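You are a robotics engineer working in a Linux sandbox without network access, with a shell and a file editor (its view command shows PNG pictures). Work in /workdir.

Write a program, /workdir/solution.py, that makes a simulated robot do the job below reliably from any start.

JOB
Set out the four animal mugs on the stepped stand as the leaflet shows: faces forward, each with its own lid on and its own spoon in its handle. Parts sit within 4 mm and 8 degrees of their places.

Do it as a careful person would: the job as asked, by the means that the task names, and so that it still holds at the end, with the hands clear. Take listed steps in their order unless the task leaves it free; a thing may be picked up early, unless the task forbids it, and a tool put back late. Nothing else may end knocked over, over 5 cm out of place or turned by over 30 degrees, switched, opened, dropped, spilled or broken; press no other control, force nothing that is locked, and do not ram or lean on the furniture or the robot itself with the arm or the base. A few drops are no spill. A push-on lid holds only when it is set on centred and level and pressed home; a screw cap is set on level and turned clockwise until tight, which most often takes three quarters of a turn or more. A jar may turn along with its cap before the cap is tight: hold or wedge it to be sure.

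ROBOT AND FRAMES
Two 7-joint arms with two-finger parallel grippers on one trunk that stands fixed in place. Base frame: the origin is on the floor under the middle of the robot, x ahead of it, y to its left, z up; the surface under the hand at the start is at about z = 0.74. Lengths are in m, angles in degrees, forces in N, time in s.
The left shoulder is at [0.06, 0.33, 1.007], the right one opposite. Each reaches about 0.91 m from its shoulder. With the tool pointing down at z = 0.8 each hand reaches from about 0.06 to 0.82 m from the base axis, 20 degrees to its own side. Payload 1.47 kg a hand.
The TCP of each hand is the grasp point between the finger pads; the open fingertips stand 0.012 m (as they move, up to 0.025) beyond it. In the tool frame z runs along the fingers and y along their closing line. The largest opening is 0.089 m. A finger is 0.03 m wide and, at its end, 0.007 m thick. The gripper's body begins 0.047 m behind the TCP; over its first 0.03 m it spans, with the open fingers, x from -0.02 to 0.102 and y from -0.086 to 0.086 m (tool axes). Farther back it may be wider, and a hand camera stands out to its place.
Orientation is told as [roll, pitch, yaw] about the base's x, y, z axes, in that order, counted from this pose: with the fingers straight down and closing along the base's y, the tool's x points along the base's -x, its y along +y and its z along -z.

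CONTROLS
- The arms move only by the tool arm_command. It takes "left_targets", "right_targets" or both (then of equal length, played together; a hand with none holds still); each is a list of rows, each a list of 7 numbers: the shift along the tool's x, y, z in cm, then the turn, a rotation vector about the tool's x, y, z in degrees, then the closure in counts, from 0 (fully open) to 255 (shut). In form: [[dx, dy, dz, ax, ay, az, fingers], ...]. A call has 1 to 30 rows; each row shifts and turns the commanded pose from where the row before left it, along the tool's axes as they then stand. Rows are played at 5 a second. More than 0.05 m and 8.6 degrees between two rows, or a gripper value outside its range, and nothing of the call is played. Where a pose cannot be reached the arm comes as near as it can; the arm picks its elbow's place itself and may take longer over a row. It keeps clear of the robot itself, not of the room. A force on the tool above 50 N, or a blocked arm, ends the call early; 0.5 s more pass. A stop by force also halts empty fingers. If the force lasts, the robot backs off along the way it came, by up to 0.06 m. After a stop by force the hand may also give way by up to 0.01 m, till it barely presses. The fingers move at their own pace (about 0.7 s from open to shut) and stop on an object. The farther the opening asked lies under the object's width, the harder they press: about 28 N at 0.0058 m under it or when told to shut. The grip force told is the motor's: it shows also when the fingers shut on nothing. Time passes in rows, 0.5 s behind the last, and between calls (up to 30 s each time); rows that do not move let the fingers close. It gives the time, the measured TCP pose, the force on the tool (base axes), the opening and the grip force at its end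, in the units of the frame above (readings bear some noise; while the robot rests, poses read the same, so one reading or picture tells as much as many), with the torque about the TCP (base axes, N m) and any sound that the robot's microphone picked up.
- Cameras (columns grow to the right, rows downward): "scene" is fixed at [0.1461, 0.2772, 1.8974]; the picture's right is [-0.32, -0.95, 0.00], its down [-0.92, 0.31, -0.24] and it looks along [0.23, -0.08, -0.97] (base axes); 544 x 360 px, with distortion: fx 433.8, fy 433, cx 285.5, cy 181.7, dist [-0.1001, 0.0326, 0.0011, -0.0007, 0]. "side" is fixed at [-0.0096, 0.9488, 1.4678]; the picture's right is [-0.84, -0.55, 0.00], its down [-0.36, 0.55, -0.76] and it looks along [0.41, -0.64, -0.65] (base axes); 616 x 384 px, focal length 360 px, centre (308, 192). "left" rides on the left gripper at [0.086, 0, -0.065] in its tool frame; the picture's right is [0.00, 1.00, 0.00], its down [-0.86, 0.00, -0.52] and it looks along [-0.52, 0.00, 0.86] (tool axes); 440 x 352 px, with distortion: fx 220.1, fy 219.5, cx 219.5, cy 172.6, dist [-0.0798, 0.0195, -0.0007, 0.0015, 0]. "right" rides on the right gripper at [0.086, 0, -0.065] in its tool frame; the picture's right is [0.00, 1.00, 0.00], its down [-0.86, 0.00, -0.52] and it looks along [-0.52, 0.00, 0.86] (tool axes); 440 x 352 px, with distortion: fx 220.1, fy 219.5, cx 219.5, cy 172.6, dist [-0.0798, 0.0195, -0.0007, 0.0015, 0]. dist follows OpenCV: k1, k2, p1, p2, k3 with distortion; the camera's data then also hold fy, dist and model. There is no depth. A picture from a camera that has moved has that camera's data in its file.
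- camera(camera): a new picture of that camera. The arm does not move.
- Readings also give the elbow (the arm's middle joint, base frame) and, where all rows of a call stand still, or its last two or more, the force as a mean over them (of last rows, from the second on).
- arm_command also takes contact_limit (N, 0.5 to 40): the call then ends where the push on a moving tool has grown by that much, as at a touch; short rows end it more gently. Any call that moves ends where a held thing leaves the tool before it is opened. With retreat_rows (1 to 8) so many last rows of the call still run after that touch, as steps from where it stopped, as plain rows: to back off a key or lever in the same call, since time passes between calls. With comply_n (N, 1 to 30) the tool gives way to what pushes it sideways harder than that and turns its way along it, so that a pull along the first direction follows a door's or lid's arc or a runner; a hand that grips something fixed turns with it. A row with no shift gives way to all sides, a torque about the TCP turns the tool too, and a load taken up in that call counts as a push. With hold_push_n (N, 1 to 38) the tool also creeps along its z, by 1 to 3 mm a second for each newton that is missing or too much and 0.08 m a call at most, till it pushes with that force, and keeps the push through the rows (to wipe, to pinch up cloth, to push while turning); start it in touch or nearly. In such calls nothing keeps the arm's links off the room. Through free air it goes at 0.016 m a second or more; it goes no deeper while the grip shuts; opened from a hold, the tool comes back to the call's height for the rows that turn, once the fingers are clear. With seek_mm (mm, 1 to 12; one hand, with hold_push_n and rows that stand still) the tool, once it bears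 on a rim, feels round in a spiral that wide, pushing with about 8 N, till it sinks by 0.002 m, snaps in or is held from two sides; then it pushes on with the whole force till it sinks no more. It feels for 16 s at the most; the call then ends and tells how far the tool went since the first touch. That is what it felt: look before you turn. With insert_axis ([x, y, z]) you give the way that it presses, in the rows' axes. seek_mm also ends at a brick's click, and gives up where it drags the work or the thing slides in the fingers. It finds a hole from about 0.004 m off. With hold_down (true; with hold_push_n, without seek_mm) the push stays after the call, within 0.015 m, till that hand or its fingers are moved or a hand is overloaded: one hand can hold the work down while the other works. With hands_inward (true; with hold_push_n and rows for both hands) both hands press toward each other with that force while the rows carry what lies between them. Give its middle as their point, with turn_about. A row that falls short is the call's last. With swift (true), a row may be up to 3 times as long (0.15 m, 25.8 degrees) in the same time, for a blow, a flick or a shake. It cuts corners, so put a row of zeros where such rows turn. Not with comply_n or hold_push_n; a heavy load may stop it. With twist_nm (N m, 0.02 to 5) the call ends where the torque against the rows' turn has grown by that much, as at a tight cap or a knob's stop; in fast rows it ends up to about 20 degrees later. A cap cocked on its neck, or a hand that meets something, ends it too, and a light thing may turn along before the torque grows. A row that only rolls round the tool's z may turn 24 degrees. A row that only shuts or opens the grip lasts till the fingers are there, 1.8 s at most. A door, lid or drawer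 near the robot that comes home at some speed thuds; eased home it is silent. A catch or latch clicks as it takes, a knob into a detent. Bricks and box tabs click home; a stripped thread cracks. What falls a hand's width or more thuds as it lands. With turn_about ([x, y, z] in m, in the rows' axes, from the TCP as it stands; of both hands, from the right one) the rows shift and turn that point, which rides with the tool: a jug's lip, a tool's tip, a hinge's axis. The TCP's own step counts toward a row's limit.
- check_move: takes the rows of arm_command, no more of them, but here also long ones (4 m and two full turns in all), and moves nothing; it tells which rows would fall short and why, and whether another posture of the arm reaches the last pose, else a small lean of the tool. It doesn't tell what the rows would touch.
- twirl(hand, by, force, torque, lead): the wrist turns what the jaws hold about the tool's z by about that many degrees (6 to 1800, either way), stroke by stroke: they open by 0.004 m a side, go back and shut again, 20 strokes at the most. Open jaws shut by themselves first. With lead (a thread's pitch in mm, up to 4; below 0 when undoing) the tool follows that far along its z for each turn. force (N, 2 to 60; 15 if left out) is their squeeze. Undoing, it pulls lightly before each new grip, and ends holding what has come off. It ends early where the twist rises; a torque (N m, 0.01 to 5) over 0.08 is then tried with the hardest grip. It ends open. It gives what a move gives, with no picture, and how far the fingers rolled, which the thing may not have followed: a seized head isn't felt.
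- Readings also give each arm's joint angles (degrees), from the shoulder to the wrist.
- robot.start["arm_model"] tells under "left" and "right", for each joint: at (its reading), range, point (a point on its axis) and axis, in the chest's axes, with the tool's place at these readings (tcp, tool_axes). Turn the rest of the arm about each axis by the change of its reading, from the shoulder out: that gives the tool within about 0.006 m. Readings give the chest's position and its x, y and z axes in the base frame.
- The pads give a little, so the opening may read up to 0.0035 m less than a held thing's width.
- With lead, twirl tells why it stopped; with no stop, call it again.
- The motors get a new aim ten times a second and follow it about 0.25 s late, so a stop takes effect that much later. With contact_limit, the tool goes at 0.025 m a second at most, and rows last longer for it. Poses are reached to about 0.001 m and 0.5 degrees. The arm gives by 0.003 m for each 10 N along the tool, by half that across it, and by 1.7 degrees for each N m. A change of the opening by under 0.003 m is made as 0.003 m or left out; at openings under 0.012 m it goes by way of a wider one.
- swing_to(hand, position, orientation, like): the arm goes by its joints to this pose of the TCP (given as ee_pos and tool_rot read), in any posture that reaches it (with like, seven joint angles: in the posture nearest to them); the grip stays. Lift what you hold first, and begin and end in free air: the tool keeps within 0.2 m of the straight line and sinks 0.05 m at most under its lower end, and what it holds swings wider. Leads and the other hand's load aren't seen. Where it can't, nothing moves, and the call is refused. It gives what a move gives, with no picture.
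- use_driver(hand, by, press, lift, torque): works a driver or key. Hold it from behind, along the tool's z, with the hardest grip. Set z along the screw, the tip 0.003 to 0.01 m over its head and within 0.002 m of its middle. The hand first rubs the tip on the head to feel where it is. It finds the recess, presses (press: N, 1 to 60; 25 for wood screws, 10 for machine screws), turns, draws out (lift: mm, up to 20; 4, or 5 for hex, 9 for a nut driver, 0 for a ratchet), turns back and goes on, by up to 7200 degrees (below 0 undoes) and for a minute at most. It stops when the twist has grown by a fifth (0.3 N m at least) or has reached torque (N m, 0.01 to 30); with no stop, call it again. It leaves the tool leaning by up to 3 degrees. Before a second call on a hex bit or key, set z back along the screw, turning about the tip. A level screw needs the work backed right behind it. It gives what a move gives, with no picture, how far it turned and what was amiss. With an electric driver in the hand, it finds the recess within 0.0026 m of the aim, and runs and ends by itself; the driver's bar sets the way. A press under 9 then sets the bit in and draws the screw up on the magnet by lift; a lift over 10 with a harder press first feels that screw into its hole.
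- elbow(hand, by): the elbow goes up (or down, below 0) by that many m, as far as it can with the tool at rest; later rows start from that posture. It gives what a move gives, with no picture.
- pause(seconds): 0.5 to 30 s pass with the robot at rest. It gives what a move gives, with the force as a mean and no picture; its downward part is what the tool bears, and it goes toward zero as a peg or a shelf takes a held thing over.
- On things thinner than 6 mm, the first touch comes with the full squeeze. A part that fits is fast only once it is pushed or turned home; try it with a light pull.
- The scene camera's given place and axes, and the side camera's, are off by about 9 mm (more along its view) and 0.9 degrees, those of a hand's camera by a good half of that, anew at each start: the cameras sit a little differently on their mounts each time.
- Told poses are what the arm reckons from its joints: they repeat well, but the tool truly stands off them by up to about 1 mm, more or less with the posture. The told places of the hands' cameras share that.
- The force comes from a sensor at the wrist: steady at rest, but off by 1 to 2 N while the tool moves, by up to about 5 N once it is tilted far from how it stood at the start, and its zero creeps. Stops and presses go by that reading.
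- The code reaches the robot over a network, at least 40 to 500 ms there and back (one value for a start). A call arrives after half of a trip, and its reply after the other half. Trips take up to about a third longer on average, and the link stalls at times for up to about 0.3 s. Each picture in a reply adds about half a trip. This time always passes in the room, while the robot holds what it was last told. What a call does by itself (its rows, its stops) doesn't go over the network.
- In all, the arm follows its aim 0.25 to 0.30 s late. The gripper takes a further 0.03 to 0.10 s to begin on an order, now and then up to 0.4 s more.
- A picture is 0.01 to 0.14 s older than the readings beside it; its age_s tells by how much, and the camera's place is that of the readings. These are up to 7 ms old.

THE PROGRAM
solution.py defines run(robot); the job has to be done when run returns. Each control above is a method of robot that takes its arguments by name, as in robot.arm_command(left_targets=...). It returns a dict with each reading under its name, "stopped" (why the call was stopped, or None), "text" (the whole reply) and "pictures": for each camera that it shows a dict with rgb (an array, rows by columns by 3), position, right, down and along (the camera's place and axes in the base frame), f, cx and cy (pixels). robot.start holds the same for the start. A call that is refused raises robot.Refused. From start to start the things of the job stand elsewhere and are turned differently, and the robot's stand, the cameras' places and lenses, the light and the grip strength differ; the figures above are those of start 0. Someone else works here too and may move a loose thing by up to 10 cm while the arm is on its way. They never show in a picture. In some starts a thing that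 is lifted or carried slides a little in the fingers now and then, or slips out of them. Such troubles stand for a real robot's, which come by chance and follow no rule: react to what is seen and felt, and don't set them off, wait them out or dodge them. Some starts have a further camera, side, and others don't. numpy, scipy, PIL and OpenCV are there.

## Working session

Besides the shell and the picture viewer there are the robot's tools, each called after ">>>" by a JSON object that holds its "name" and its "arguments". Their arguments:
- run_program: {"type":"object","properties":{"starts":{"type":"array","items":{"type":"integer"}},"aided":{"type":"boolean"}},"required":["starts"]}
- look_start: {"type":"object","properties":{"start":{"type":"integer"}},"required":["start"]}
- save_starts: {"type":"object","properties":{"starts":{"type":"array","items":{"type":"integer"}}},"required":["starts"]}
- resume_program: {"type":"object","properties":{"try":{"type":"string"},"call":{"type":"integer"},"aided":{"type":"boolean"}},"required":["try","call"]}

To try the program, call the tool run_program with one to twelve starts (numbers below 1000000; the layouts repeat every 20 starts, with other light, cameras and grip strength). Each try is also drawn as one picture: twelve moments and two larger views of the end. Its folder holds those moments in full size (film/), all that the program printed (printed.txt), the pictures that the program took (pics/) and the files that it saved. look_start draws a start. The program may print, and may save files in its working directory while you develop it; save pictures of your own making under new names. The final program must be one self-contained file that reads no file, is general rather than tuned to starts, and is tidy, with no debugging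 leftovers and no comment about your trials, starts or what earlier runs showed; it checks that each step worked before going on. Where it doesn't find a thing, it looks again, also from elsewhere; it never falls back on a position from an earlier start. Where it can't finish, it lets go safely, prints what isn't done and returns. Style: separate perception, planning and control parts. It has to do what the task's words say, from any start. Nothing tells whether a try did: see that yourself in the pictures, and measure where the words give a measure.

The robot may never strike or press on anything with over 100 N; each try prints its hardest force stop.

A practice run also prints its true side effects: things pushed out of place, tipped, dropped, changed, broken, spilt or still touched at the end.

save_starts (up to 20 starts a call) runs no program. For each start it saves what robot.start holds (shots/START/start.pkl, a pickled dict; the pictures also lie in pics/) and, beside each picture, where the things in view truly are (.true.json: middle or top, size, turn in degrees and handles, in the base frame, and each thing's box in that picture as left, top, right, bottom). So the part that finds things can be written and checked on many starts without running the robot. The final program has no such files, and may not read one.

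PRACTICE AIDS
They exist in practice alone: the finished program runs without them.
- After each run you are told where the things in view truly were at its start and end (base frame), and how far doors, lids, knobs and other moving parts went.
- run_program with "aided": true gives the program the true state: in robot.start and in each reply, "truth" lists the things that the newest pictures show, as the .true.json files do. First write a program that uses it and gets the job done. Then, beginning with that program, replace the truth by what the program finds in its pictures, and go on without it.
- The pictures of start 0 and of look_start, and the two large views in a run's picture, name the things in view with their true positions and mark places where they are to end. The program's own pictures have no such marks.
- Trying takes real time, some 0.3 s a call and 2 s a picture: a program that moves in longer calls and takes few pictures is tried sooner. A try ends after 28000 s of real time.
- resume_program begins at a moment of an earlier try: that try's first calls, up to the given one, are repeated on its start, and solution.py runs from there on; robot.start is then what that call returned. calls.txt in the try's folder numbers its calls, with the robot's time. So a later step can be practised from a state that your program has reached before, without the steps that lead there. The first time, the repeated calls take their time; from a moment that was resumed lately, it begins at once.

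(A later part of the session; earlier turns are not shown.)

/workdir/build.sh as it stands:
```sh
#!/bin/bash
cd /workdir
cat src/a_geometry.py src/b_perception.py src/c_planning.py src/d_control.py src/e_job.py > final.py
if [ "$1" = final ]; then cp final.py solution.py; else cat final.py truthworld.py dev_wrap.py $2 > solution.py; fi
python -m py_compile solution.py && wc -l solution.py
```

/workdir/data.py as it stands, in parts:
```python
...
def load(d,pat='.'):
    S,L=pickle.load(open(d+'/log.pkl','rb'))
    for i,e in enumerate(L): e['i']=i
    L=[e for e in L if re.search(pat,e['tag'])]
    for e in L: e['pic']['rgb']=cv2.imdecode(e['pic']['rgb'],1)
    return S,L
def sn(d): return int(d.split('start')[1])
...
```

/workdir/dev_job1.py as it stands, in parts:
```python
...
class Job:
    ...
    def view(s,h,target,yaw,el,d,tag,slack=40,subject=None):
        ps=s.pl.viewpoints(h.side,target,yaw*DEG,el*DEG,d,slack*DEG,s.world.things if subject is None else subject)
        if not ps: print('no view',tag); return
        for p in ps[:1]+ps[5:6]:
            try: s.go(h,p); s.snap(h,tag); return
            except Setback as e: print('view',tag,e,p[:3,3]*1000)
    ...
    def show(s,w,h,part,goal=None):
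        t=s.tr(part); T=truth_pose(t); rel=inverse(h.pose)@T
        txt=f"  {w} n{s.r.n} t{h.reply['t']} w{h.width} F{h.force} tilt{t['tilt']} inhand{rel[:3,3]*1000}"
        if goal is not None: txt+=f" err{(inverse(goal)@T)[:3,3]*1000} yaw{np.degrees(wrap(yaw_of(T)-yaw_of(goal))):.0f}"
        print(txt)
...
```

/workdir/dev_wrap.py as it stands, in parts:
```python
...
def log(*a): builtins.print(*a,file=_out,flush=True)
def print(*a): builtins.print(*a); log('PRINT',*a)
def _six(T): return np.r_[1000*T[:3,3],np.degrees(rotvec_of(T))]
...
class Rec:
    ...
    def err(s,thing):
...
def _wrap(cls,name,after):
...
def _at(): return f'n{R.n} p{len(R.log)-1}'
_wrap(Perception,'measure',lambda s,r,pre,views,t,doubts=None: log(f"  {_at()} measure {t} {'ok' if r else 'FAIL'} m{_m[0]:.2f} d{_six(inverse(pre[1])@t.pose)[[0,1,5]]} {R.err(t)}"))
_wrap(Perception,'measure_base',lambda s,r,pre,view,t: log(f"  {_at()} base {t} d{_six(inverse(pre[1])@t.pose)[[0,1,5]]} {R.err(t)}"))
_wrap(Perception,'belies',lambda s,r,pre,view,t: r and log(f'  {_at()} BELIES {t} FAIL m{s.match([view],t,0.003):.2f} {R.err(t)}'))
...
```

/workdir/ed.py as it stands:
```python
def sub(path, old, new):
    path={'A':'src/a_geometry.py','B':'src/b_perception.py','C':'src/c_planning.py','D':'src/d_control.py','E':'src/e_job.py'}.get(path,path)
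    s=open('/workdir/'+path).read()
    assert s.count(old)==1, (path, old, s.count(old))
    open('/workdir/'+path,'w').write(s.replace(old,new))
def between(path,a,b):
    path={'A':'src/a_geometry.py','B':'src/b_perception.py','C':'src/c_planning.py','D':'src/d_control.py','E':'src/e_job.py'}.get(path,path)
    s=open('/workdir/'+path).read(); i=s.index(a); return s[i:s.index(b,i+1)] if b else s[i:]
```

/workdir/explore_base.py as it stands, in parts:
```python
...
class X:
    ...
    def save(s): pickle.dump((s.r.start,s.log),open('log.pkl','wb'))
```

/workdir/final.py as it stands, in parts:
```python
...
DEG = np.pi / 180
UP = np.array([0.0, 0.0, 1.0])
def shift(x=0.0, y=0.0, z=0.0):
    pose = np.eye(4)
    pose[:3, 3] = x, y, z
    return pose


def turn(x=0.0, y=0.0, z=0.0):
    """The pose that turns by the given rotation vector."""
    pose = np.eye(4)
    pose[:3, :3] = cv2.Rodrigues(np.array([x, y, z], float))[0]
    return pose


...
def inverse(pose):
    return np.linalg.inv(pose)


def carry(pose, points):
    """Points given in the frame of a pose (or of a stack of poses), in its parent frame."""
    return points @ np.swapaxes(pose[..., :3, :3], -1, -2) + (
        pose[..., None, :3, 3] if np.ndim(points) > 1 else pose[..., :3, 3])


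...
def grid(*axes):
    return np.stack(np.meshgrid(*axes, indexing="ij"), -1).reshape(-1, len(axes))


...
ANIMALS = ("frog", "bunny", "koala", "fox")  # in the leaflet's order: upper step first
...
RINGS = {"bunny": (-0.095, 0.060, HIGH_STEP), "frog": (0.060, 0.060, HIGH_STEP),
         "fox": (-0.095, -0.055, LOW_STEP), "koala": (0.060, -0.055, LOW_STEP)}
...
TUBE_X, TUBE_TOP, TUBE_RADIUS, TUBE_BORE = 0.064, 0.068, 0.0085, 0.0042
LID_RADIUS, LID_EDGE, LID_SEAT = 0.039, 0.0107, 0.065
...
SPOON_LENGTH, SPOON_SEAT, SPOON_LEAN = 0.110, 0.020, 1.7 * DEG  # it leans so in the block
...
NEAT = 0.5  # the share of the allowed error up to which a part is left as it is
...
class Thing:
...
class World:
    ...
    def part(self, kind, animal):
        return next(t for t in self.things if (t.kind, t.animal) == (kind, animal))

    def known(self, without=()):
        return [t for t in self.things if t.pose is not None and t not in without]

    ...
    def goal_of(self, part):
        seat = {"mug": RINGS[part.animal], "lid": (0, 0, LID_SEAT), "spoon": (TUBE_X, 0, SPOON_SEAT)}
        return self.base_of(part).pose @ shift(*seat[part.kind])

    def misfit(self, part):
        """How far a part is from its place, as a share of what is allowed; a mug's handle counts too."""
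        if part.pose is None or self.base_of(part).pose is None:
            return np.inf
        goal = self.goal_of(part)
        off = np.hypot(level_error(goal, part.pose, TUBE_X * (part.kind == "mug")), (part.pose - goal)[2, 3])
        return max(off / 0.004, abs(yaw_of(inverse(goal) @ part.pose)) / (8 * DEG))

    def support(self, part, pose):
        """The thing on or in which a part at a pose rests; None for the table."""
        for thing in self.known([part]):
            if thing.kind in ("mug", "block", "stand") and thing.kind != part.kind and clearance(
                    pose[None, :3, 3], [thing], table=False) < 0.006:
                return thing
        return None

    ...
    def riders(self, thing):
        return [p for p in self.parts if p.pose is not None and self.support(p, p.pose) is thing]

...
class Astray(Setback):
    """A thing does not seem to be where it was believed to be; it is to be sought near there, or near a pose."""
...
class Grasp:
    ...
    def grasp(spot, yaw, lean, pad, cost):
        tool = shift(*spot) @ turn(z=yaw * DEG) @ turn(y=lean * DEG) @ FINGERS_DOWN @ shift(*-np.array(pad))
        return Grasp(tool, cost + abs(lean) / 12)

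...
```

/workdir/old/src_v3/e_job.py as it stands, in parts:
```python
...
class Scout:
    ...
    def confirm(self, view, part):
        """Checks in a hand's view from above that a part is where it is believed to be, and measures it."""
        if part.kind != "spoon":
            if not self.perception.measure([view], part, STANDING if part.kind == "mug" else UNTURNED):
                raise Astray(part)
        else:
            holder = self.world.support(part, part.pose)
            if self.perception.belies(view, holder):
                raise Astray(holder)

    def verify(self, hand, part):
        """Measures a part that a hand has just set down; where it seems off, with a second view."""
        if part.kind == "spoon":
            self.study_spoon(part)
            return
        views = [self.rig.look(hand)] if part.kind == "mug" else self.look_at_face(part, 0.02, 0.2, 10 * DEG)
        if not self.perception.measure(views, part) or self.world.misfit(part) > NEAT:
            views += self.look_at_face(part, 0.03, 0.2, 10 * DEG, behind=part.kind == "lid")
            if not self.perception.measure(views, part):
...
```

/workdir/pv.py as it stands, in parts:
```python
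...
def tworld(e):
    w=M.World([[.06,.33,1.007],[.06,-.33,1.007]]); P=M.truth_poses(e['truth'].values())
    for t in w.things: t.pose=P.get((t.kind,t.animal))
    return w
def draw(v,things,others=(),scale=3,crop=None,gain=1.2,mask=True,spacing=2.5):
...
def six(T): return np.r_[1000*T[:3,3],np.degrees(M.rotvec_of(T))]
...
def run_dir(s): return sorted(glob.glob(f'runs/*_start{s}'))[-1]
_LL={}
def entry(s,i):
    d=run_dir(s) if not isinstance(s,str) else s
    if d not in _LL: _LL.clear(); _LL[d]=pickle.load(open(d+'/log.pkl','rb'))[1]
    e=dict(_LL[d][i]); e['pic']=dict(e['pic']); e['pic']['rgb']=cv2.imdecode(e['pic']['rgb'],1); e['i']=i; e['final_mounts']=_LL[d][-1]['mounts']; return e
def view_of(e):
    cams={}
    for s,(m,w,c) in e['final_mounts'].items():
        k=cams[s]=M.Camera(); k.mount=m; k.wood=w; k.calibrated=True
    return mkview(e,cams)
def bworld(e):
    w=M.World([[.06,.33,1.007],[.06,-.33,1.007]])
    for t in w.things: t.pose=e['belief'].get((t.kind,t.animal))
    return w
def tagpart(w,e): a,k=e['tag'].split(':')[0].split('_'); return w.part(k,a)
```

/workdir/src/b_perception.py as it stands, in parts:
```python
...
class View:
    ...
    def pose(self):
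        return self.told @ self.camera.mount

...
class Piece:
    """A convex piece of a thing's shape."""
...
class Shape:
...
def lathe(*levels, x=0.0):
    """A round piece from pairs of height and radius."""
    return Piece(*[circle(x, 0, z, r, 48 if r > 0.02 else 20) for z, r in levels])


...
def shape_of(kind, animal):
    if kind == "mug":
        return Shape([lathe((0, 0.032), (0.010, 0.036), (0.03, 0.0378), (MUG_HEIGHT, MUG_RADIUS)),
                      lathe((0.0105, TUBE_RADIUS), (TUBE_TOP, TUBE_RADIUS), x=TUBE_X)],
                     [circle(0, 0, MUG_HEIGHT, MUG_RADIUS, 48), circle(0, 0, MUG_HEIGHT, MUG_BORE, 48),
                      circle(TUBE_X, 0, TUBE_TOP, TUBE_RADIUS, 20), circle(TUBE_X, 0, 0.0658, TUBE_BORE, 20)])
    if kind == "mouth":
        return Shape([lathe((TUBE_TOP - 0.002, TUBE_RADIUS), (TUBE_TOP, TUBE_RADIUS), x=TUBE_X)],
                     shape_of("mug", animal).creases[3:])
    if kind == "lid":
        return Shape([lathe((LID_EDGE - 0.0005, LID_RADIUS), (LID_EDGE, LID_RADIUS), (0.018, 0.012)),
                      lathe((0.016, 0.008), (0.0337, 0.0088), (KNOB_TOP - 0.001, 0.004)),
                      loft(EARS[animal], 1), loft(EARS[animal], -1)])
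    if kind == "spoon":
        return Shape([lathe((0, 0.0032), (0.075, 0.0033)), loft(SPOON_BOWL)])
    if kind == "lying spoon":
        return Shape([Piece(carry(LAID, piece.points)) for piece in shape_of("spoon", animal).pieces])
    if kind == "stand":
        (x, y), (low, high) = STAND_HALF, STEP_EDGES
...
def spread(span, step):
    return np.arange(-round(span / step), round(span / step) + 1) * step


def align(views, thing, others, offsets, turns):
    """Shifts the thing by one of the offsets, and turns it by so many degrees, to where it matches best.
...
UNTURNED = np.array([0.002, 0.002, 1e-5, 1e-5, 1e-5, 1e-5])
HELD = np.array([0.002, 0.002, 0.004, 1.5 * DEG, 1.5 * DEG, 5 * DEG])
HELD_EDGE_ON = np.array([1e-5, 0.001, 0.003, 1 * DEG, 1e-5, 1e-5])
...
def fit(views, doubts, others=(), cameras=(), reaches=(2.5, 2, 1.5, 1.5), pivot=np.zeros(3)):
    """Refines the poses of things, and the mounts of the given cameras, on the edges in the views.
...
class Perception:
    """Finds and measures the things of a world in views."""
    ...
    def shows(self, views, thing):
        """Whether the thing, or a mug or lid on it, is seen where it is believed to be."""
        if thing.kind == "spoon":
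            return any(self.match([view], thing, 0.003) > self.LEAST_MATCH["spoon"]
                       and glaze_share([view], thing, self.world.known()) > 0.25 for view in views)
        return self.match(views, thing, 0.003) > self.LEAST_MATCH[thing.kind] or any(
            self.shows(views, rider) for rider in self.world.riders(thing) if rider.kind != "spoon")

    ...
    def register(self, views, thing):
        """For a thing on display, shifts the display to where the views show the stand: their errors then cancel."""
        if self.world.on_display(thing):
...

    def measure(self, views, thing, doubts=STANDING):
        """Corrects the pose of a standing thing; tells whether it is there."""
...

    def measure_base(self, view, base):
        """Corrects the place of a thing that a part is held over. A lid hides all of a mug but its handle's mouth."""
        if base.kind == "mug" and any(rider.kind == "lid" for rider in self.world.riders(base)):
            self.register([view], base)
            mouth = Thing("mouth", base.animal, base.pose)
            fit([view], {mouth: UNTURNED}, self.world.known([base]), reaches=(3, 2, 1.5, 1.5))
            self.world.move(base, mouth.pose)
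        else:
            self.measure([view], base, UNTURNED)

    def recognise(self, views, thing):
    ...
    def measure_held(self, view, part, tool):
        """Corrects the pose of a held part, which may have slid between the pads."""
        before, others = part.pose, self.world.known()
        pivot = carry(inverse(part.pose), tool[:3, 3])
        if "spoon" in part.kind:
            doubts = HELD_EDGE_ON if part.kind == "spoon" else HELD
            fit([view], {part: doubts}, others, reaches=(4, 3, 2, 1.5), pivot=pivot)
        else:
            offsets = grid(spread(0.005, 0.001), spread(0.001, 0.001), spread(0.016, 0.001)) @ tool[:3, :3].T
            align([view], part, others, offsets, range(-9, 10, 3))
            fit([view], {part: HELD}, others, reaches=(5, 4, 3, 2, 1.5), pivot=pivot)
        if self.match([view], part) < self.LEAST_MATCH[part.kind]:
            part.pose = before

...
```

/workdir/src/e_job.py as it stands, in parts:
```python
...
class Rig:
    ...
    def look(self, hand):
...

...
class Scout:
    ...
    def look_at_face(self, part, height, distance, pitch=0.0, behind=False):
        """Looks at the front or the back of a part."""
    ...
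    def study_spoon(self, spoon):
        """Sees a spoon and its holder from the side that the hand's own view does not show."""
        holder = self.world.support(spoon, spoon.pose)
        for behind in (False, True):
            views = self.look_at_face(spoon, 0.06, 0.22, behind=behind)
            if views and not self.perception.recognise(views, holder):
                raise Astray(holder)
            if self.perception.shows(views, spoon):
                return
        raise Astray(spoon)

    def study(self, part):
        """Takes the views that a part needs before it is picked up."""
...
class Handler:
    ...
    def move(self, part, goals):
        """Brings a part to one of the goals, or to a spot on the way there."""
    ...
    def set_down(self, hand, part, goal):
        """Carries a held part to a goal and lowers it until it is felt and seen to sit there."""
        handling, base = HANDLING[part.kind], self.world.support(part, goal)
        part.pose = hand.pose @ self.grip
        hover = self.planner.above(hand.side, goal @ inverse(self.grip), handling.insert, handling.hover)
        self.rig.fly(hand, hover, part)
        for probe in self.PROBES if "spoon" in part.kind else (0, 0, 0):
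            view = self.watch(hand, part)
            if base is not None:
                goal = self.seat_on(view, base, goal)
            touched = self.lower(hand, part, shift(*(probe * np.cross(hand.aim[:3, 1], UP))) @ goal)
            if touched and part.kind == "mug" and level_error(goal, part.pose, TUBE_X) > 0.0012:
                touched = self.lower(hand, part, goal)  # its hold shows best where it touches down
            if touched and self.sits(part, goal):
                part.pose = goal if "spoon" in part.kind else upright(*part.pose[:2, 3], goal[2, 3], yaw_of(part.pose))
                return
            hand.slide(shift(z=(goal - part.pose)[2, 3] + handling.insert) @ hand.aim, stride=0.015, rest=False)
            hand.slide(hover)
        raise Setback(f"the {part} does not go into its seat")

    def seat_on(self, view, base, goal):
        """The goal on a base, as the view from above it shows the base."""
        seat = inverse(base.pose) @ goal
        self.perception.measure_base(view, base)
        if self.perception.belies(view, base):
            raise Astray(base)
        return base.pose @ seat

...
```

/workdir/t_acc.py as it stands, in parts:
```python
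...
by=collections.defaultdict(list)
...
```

```bash
cd /workdir && export OMP_NUM_THREADS=1 OPENBLAS_NUM_THREADS=1 && python - <<'E'
from ed import sub
sub('C','''        hiding = 20  # from this lean on, the fingers hide the hole from the camera
        return [grasp(0.095 * UP, side, lean, (0, 0, tip - 0.012), 0.3 * (side == 180) + 1.5 * (lean > hiding))
''','''        hiding = 6  # from this lean on, the fingers hide ever more of the stem from the camera
        return [grasp(0.095 * UP, side, lean, (0, 0, tip - 0.012), 0.3 * (side == 180) + max(0, lean / hiding - 1))
''')
E
cat > t_x.py <<'E'
from pv import *
import glob,pv
ims=[]
for s in (326,330,331):
    d=run_dir(s); entry(d,0); L=pv._LL[d]
    for i,e in enumerate(L):
        if e['tag'].endswith('spoon:move/verify/study_spoon') and L[i-1]['tag'].endswith('watch'):
          for j in (i-1,i):
            e=entry(d,j); w=bworld(e); v=view_of(e); sp=tagpart(w,e); mug=w.part('mug',sp.animal); mo=M.Thing('mouth',sp.animal,mug.pose)
            ims.append(draw(v,[mo],w.known([mug]),scale=3,crop=(M.carry(mug.pose,np.array([.064,0,.068])),40),spacing=3))
cv2.imwrite('v/x.png',np.vstack([np.hstack(ims[k:k+8]) for k in (0,8,16)]))
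E
python t_x.py
```

```text
(no output)
```

View /workdir/v/x.png

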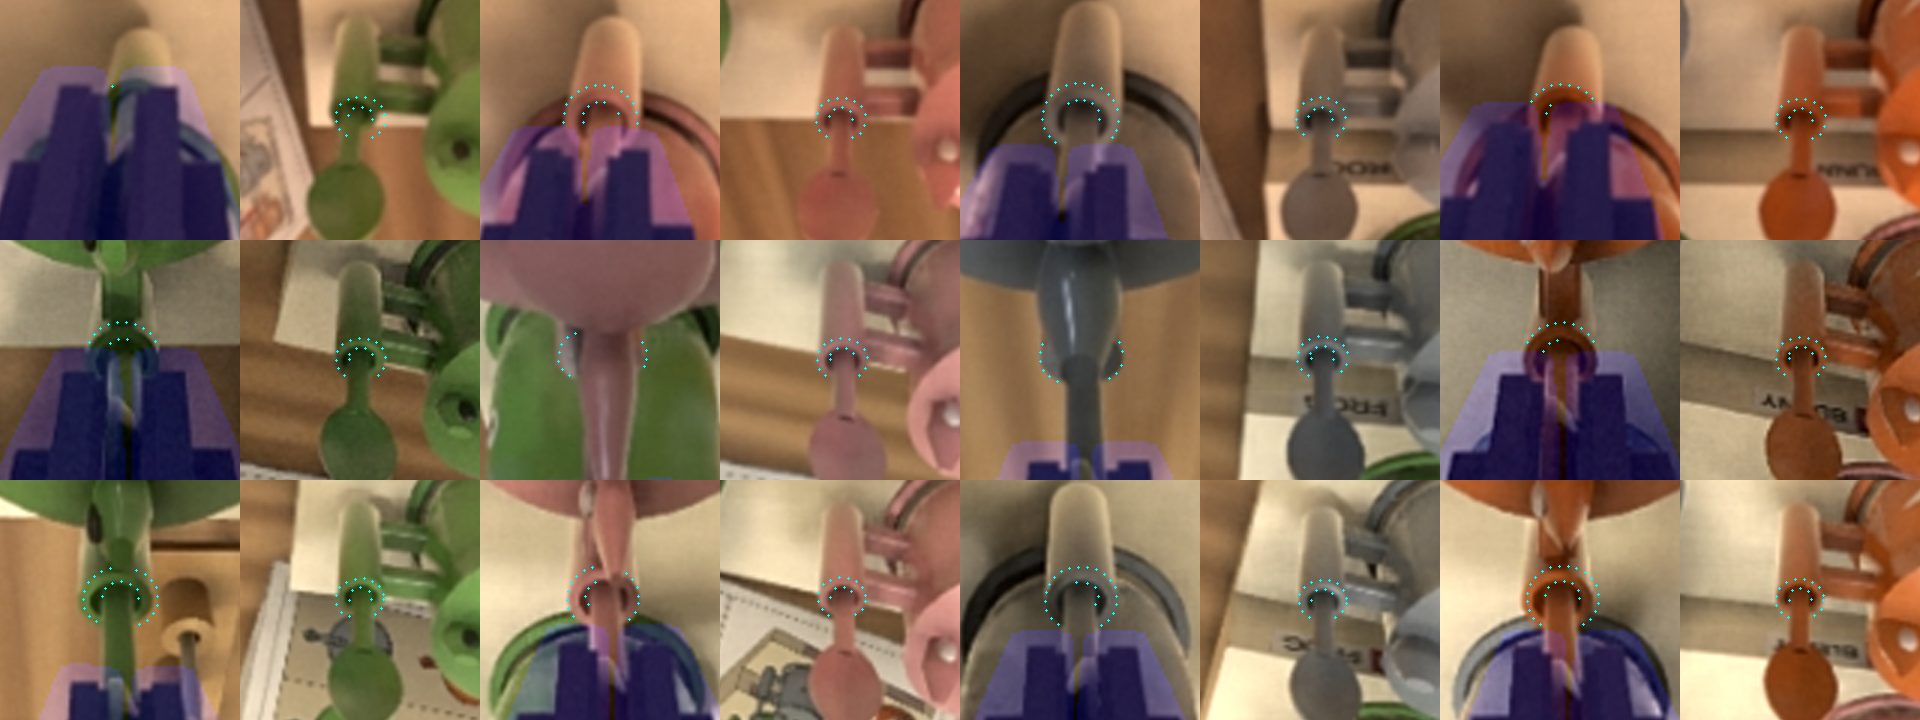

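```bash
cd /workdir && export OMP_NUM_THREADS=1 OPENBLAS_NUM_THREADS=1 && python t_acc.py >/dev/null && cat > t_hd2.py <<'E'
from pv import *
import pv,glob,collections
R=pickle.load(open('acc.pkl','rb')); by=collections.defaultdict(list)
for d,(l,b,t,m) in R.items(): by[l].append(six(M.inverse(t['stand',None])@b['stand',None]))
orig=M.shape_of
import functools
@functools.lru_cache(None)
def shape_of(kind,animal):
    s=orig('mug',animal); sp=[M.Piece(p.points+(M.TUBE_X,0,M.SPOON_SEAT)) for p in orig('spoon',animal).pieces]
    if kind=='handle': return M.Shape(s.pieces[1:],s.creases[2:])
    if kind=='filled': return M.Shape(s.pieces[1:]+sp,s.creases[2:])
    if kind=='mouthsp': return M.Shape(orig('mouth',animal).pieces+sp,s.creases[3:])
    return orig(kind,animal)
M.shape_of=shape_of
rows=[]
for d in sorted(sum([glob.glob('runs/'+p+'*') for p in sys.argv[2:]],[])):
    entry(d,0); L=pv._LL[d]; l=R[d][0]; mean=np.clip(np.mean(by[l],0),-.5,.5)
    for i,e0 in enumerate(L):
        if not (e0['tag'].endswith('spoon:move/verify/study_spoon') and L[i-1]['tag'].endswith('watch')): continue
        e=entry(d,i); w=bworld(e); tw=tworld(e); part=tagpart(w,e); v=view_of(e); P=M.Perception(w)
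        t=w.part('mug',part.animal); tt=tw.part(t.kind,t.animal)
        if np.linalg.norm((t.pose-tt.pose)[:3,3])>.02: continue
        S=tw.stand.pose@M.shift(mean[0]/1000,mean[1]/1000)@M.turn(z=mean[5]*M.DEG); ring=M.shift(*M.RINGS[t.animal]); c=M.shift(x=.064)
        true=six(M.inverse(S@ring@c)@tt.pose@c)[:2]
        P.register([v],t); p1=t.pose; rel=lambda p: six(M.inverse(w.stand.pose@ring@c)@p@c)[:2]; out=[true,rel(p1)]
        offs=M.grid(M.spread(.006,.001),M.spread(.008,.001),[0])@p1[:3,:3].T
        for kind in ('mouth','handle','filled','mouthsp'):
            h=M.Thing(kind,t.animal,p1); others=w.known([t]+[part]*(kind in('filled','mouthsp')))
            M.align([v],h,others,offs,[0]); M.fit([v],{h:M.UNTURNED},others); out.append(rel(h.pose))
        rows.append(np.r_[np.concatenate(out),M.ANIMALS.index(t.animal),sn(d),i])
np.save(sys.argv[1],np.array(rows))
E
(python t_hd2.py d1.npy 013 014 023 & python t_hd2.py d2.npy 019 022; wait); python - <<'E'
import numpy as np
np.set_printoptions(precision=2,suppress=True,linewidth=220)
A=np.vstack([np.load('d1.npy'),np.load('d2.npy')]); print(len(A),'true',np.percentile(np.linalg.norm(A[:,:2],axis=1),[50,90,99,100]))
for n,s in (('belief',2),('mouth',4),('handle',6),('filled',8),('mouthsp',10)):
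    E=A[:,s:s+2]-A[:,:2]; print(n,E.mean(0),E.std(0),np.percentile(np.linalg.norm(E,axis=1),[50,90,97,99,100]))
for i in np.argsort(-np.linalg.norm(A[:,:2],axis=1))[:8]: print(A[i])
E
```

```text
217 true [1.04 1.98 3.51 6.89]
belief [-0.15  0.39] [0.54 0.86] [0.83 1.73 2.2  2.59 3.69]
mouth [0.22 2.7 ] [1.4  1.65] [3.56 4.6  5.12 5.25 5.38]
handle [-0.54  0.69] [0.59 1.53] [1.36 3.01 3.43 3.61 4.1 ]
filled [-0.25 -1.01] [0.53 1.07] [1.17 2.59 3.03 3.64 4.44]
mouthsp [-0.27 -1.05] [0.67 1.12] [1.33 2.63 3.35 4.   5.  ]
[  1.03  -6.81  -0.77  -3.59   2.17  -3.17   1.    -7.09   1.36  -8.31   1.7   -8.05   0.   326.    75.  ]
[  2.    -4.16   1.02  -1.75   3.47  -0.49   1.36  -2.14   1.46  -3.18   1.53  -2.87   2.   313.    89.  ]
[  3.27   1.37   3.99   1.9    1.66   6.51   2.28   5.35   3.55   2.76   3.74   2.97   1.   211.    90.  ]
[ -0.47  -3.26  -1.22  -1.22  -0.3   -3.38  -0.86  -3.81  -0.4   -4.84  -0.33  -4.97   3.   331.    91.  ]
[  3.18  -0.44   1.77  -0.08   4.04   2.66   1.78   2.26   2.25  -0.65   2.51  -1.66   2.   319.   101.  ]
[ -0.66  -3.1   -0.64  -0.76  -0.94  -2.21  -0.89  -2.27  -1.12  -5.21  -1.02  -5.     3.   328.    89.  ]
[  1.69  -2.15   0.87  -0.46   0.65  -1.34   0.93  -2.09   1.37  -2.71   1.48  -2.41   2.   300.    83.  ]
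[ -2.25   1.29  -1.27   2.09   0.49   4.22  -1.73   0.86  -1.71  -0.19  -1.76  -0.5    2.   316.   101.  ]
```

```bash
cd /workdir && export OMP_NUM_THREADS=1 OPENBLAS_NUM_THREADS=1 && cat > t_tr.py <<'E'
from pv import *
import pv
np.set_printoptions(precision=1,suppress=True,linewidth=220)
for s,a in zip(sys.argv[1::2],sys.argv[2::2]):
    d=run_dir(int(s)); entry(d,0); L=pv._LL[d]; last=None; print('==',s,a)
    for i,e in enumerate(L):
        if not e['tag'].startswith(a): continue
        tw=tworld(e); m=tw.part('mug',a); x=six(M.inverse(tw.goal_of(m))@m.pose)[[0,1,5]]
        if np.abs(x[:2]).max()<20 and (last is None or np.abs(x-last).max()>.1): print(i,e['tag'],x); last=x
E
python t_tr.py 313 koala 331 fox 328 fox 319 koala; grep -A9 "^fox spoon" runs/023_start331/dev.txt runs/023_start328/dev.txt | cut -c1-190;  grep -A9 "^koala spoon" runs/022_start313/dev.txt | cut -c1-190
```

```text
== 313 koala
30 koala_mug:move/set_down/watch [-0.2 -2.6  2. ]
31 koala_mug:move/set_down/watch [ 0.8 -2.   0. ]
32 koala_mug:move/verify [ 0.7 -3.   0. ]
88 koala_spoon:move/set_down/watch [ 1.7 -2.8 -1. ]
== 331 fox
36 fox_mug:move/set_down/watch [-0.5 -1.   0. ]
37 fox_mug:move/set_down/watch [1.5 1.  0. ]
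38 fox_mug:move/set_down/watch [ 0.5 -1.   0. ]
39 fox_mug:move/verify [-0.5 -1.   0. ]
90 fox_spoon:move/set_down/watch [-0.5 -1.7 -1. ]
== 328 fox
35 fox_mug:move/set_down/watch [-0.6  0.2  0. ]
88 fox_spoon:move/set_down/watch [-0.6 -0.1 -2. ]
== 319 koala
86 koala_mug:move/set_down/watch [-1.4  1.7 -0. ]
87 koala_mug:move/set_down/watch [ 2.6  0.6 -0. ]
94 koala_lid:move/set_down/watch [ 1.6  0.6 -0. ]
95 koala_lid:move/verify [ 2.6  0.6 -0. ]
100 koala_spoon:move/set_down/watch [ 2.6  0.9 -1. ]
runs/023_start331/dev.txt:fox spoon left grasp[0. 0. 0.] cost0.6 t 647.7
runs/023_start331/dev.txt-  n411 p89 held fox spoon m0.45 d[ 0.   0.   1.2 -0.1 -0.  -0. ] togoal[ 0.4  0.7 79.1 -0.1  0.   0.1] err[-0.2  0.5  1.1  0.7]
runs/023_start331/dev.txt-  n411 p89 measure stand ok m0.85 d[0.7 0.4 0. ] err[ 0.9 -0.6 -0.  -0. ]
runs/023_start331/dev.txt-  n411 p89 base fox mug d[0.1 0.5 0. ] err[ 0.1 -0.3 -0.  -0.4]
runs/023_start331/dev.txt-  n415 p90 held fox spoon m0.06 d[-0.  0.  0. -0.  0.  0.] togoal[ 0.7  0.   1.3 -0.1  0.   0.1] err[0.3 0.3 1.3 0.7]
runs/023_start331/dev.txt-  n423 p91 shows fox mug ok m0.40 g0.48 err[ 0.1  0.3 -0.   0.6]
runs/023_start331/dev.txt-  n423 p91 shows fox spoon ok m0.47 g0.49 err[-0.4  1.2 -0.   0.6]
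runs/023_start331/dev.txt-  n423 p91 placed fox spoon togoal[ 0.  0.  0. -0.]
runs/023_start331/dev.txt-  n430 p93 shows frog mug ok m0.35 g0.83 err[-0.1  0.1 -0.   0.7] review
runs/023_start331/dev.txt-  n430 p93 shows bunny mug ok m0.36 g0.85 err[ 0.7 -0.4 -0.  -0.2] review
--
runs/023_start328/dev.txt:fox spoon left grasp[0. 0. 0.] cost0.4 t 623.1
runs/023_start328/dev.txt-  n424 p87 held fox spoon m0.52 d[ 0.   1.   0.9  0.4 -0.   0. ] togoal[-0.1  0.5 79.   0.5 -0.1  0.3] err[ 0.8  0.3  1.1 -0.1]
runs/023_start328/dev.txt-  n424 p87 measure stand ok m0.82 d[-0.1 -0.3  0. ] err[ 0.5  0.8  0.  -0.5]
runs/023_start328/dev.txt-  n424 p87 base fox mug d[-0.5  0.1  0. ] err[ 0.   0.5  0.  -0.4]
runs/023_start328/dev.txt-  n428 p88 held fox spoon m0.18 d[ 0.  -1.4  0.1 -0.3 -0.  -0. ] togoal[ 0.1 -2.   1.  -0.5  0.1 -0.2] err[ 0.6 -0.1  1.   0.4]
runs/023_start328/dev.txt-  n435 p89 shows fox mug ok m0.37 g0.50 err[-0.1  0.9  0.   1.6]
runs/023_start328/dev.txt-  n435 p89 shows fox spoon ok m0.44 g0.61 err[0.4 2.4 0.  0.6]
runs/023_start328/dev.txt-  n435 p89 placed fox spoon togoal[ 0.  0.  0. -0.]
runs/023_start328/dev.txt-  n442 p91 shows frog mug ok m0.37 g0.80 err[0.4 0.5 0.  0.9] review
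runs/023_start328/dev.txt-  n442 p91 shows bunny mug ok m0.37 g0.83 err[ 0.4  0.3  0.  -1.4] review
koala spoon left grasp[ 0. -6.  0.] cost0.9 t 609.0
  n395 p87 held koala spoon m0.43 d[ 0.  -1.8  0.7 -0.9 -0.   0. ] togoal[-0.4 -1.4 78.6 -0.9  0.   0.1] err[ 0.4  0.1  0.6 -0.4]
  n395 p87 measure koala mug ok m0.50 d[ 0.   0.7 -0. ] err[ 0.3  0.9  0.  -0.5]
  n399 p88 held koala spoon m0.06 d[ 0. -0.  0.  0.  0. -0.] togoal[ 0.9 -0.1  0.9 -0.4 -0.2  0.2] err[ 1.4  0.6  0.9 -0.3]
  n406 p89 shows koala mug ok m0.38 g0.60 err[-0.7  0.6  0.   0.5]
  n406 p89 shows koala spoon ok m0.41 g0.61 err[-0.3  0.4  0.  -0.5]
  n406 p89 placed koala spoon togoal[ 0. -0.  0. -0.]
  n409 p90 measure block ok m0.50 d[ 0.  -1.4  0.6] err[-0.1 -0.1 -0.  -0.4]
  n409 p90 shows fox spoon ok m0.59 g0.89 err[-0.3 -1.6 -0.  -0.4]
fox spoon left grasp[  0. -12.   0.] cost1.4 t 661.1
```

```bash
cd /workdir && python - <<'E'
from ed import sub
sub('B','''    def measure_base(self, view, base):
        """Corrects the place of a thing that a part is held over. A lid hides all of a mug but its handle's mouth."""
        if base.kind == "mug" and any(rider.kind == "lid" for rider in self.world.riders(base)):
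            self.register([view], base)
            mouth = Thing("mouth", base.animal, base.pose)
            fit([view], {mouth: UNTURNED}, self.world.known([base]), reaches=(3, 2, 1.5, 1.5))
            self.world.move(base, mouth.pose)
        else:
            self.measure([view], base, UNTURNED)
''','''    def measure_mouth(self, view, mug):
        """Corrects the place of a mug by its handle's mouth, which a lid does not hide."""
        self.register([view], mug)
        mouth = Thing("mouth", mug.animal, mug.pose)
        fit([view], {mouth: UNTURNED}, self.world.known([mug]), reaches=(3, 2, 1.5, 1.5))
        self.world.move(mug, mouth.pose)

    def measure_nudge(self, views, mug, spoon):
        """Corrects the pose of a mug that a spoon may have turned or shifted on its way in."""
        self.register(views, mug)
        handle, others = Thing("filled handle", mug.animal, mug.pose), self.world.known([mug, spoon])
        align(views, handle, others, spread(0.004, 0.001)[:, None] * mug.pose[:3, 0], range(-8, 9))
        fit(views, {handle: NUDGED}, others)
        self.world.move(mug, handle.pose)
''')
sub('B','''HELD = np''','''NUDGED = np.array([0.002, 0.0003, 1e-5, 1e-5, 1e-5, 3 * DEG])
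HELD = np''')
sub('B','''    if kind == "lid":
        return Shape([lathe((LID_EDGE''','''    if kind == "filled handle":
        mug, spoon = shape_of("mug", animal), shape_of("spoon", animal)
        return Shape(mug.pieces[1:] + [Piece(piece.points + (TUBE_X, 0, SPOON_SEAT)) for piece in spoon.pieces],
                     mug.creases[2:])
    if kind == "lid":
        return Shape([lathe((LID_EDGE''')
sub('E','''goal = self.seat_on(view, base, goal)''','''goal = self.seat_on(view, part, base, goal)''')
sub('E','''    def seat_on(self, view, base, goal):
        """The goal on a base, as the view from above it shows the base."""''','''    def seat_on(self, view, part, base, goal):
        """A part's goal on a base, as the view from above it shows the base."""''')
sub('E','''        self.perception.measure_base(view, base)
''','''        if (part.kind, base.kind) == ("spoon", "mug"):
            self.perception.measure_mouth(view, base)
        else:
            self.perception.measure([view], base, UNTURNED)
''')
sub('E','''        """Sees a spoon and its holder from the side that the hand's own view does not show."""''','''        """Sees a spoon and its holder from the side that the hand's own view does not show; gives that view."""''')
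sub('E','''            if self.perception.shows(views, spoon):
                return
''','''            if self.perception.shows(views, spoon):
                return views
''')
sub('E','''        if "spoon" in part.kind:
            self.study(part)
            return
        views = [self.rig.look(hand)] if part.kind == "mug" else self.look_at_face(part, 0.02, 0.2, 10 * DEG)
        if not self.perception.measure(views, part) or self.world.misfit(part) > NEAT:
            views += self.look_at_face(part, 0.03, 0.2, 10 * DEG, behind=part.kind == "lid")
            if not self.perception.measure(views, part):
                raise Astray(part)
''','''        holder = self.world.support(part, part.pose)
        if part.kind == "spoon" and holder.kind == "mug":
            self.perception.measure_nudge([self.rig.look(hand)] + self.study_spoon(part), holder, part)
        elif "spoon" in part.kind:
            self.study(part)
        else:
            views = [self.rig.look(hand)] if part.kind == "mug" else self.look_at_face(part, 0.02, 0.2, 10 * DEG)
            if not self.perception.measure(views, part) or self.world.misfit(part) > NEAT:
                views += self.look_at_face(part, 0.03, 0.2, 10 * DEG, behind=part.kind == "lid")
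                if not self.perception.measure(views, part):
                    raise Astray(part)
''')
s=open('dev_wrap.py').read()
s=s.replace("_wrap(Perception,'measure_base',lambda s,r,pre,view,t:","_wrap(Perception,'measure_nudge',lambda s,r,pre,view,t,sp: log(f\"  {_at()} nudge {t} d{_six(inverse(pre[1])@t.pose)[[0,1,5]]} misfit{s.world.misfit(t):.2f} {R.err(t)}\"))\n_wrap(Perception,'measure_mouth',lambda s,r,pre,view,t:")
open('dev_wrap.py','w').write(s)
E
./build.sh; sed -n 55,62p runs/023_start329/dev.txt >/dev/null; grep -n -B3 -A12 "p27 held bunny mug" runs/023_start329/dev.txt | cut -c1-200;  grep -n -B1 -A10 "p35 held fox mug" runs/023_start332/dev.txt | cut -c1-200
```

```text
2048 solution.py
39-  n110 p25 measure stand ok m0.70 d[ 0.  -0.4  0. ] err[ 0.8 -1.1 -0.   0.3]
40-  n110 p25 base stand d[ 0.  -0.4  0. ] err[ 0.8 -1.1 -0.   0.3]
41-  n114 p26 held bunny mug m0.57 d[-1.1 -0.4 -0.3 -0.3 -0.   1.3] togoal[-1.4 -0.3 -0.5 -0.3 -0.1  1.7] err[-1.3 -1.  -0.5  1. ]
42:  n118 p27 held bunny mug m0.58 d[-1.5 -0.2 -0.4  0.2  0.4  4.3] togoal[-1.3  0.4 -0.8  0.3  0.6  4.4] err[-3.1 -0.8 -0.8  5.7]
43-  n121 p28 held bunny mug m0.55 d[ 0.8  0.1 -0.1  0.2 -0.3 -0.5] togoal[-1.4  0.1 28.8  0.  -0.   5.4] err[-2.3 -0.4 -1.2  4.7]
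44-  n121 p28 measure stand ok m0.71 d[-0.2 -0.   0. ] err[ 0.6 -1.1 -0.   0.3]
45-  n121 p28 base stand d[-0.2 -0.   0. ] err[ 0.6 -1.1 -0.   0.3]
46-  n125 p29 held bunny mug m0.56 d[ 0.8  0.2  0.5 -0.4 -0.1 -4. ] togoal[ 0.2  0.2 -0.3 -0.4 -0.  -3.8] err[-0.7 -1.3 -0.3  1.6]
47-  n129 p30 held bunny mug m0.57 d[ 0.7 -0.2  0.4 -0.2 -0.3 -0.4] togoal[ 0.6 -0.1 -0.3 -0.2 -0.1 -0.5] err[-0.4 -1.3 -0.3  0.9]
48-  n133 p31 measure stand ok m0.80 d[ 0.1  0.1 -0. ] err[ 0.7 -1.  -0.   0.3]
49-  n133 p31 measure bunny mug ok m0.53 d[ 0.5 -0.5 -0.9] err[ 0.1 -1.9 -0.   0. ]
50-  n136 p32 measure stand ok m0.81 d[-0.3  0.1  0. ] err[ 0.4 -1.  -0.   0.3]
51-  n136 p32 measure bunny mug ok m0.58 d[-0.1  0.2 -0.1] err[ 0.  -1.6 -0.  -0.1]
52-  n136 p32 placed bunny mug togoal[ 1.2 -0.5 -0.  -1.5]
53-bunny mug left grasp[   0.    0. -160.] cost0.8 t 223.3
54-  n140 p33 measure stand ok m0.79 d[ 0.4  0.3 -0. ] err[ 0.8 -0.7 -0.   0.3]
57-  n141 p34 measure fox mug ok m0.68 d[-0.1 -0.1  0.1] err[ 0.6  0.4  0.  -0.3]
58:  n148 p35 held fox mug m0.52 d[-0.3  4.8 -7.2  3.7  0.1  0.1] togoal[ 0.4  4.8 23.4  3.5  0.1  0. ] err[ 0.   4.3  1.4 -1.1] TILT3
59-  n148 p35 measure stand ok m0.84 d[-0.5  0.   0. ] err[-0.4  0.6 -0.  -0.1]
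60-  n148 p35 base stand d[-0.5  0.   0. ] err[-0.4  0.6 -0.  -0.1]
61-  n152 p36 held fox mug m0.55 d[ 0.4  0.9 -0.2  0.4  0.1 -0.2] togoal[-0.1  1.5 -1.   0.6  0.1 -0.1] err[ 0.   3.   1.  -1.3]
62-  n156 p37 held fox mug m0.57 d[ 0.2 -0.2 -0.3 -0.  -0.1 -0. ] togoal[ 0.4 -0.7 -1.   0.1 -0.2 -0.1] err[ 0.4  2.8  1.  -1.2] TILT3
63-  n160 p38 measure stand ok m0.80 d[0.2 0.1 0. ] err[-0.2  0.8 -0.  -0.1]
64-  n160 p38 measure fox mug ok m0.69 d[-2.1 -2.9  0.7] err[-0.7  0.6 -0.   0.4]
65-  n163 p39 measure stand ok m0.84 d[ 0.  0. -0.] err[-0.2  0.8  0.  -0.1]
66-  n163 p39 measure fox mug ok m0.68 d[-0.1 -0.   0. ] err[-0.8  0.6 -0.   0.4]
67-  n163 p39 placed fox mug togoal[-2.  -3.8 -0.   0.6]
68-fox mug right grasp[   0.    0. -140.] cost2.3 t 254.5
```

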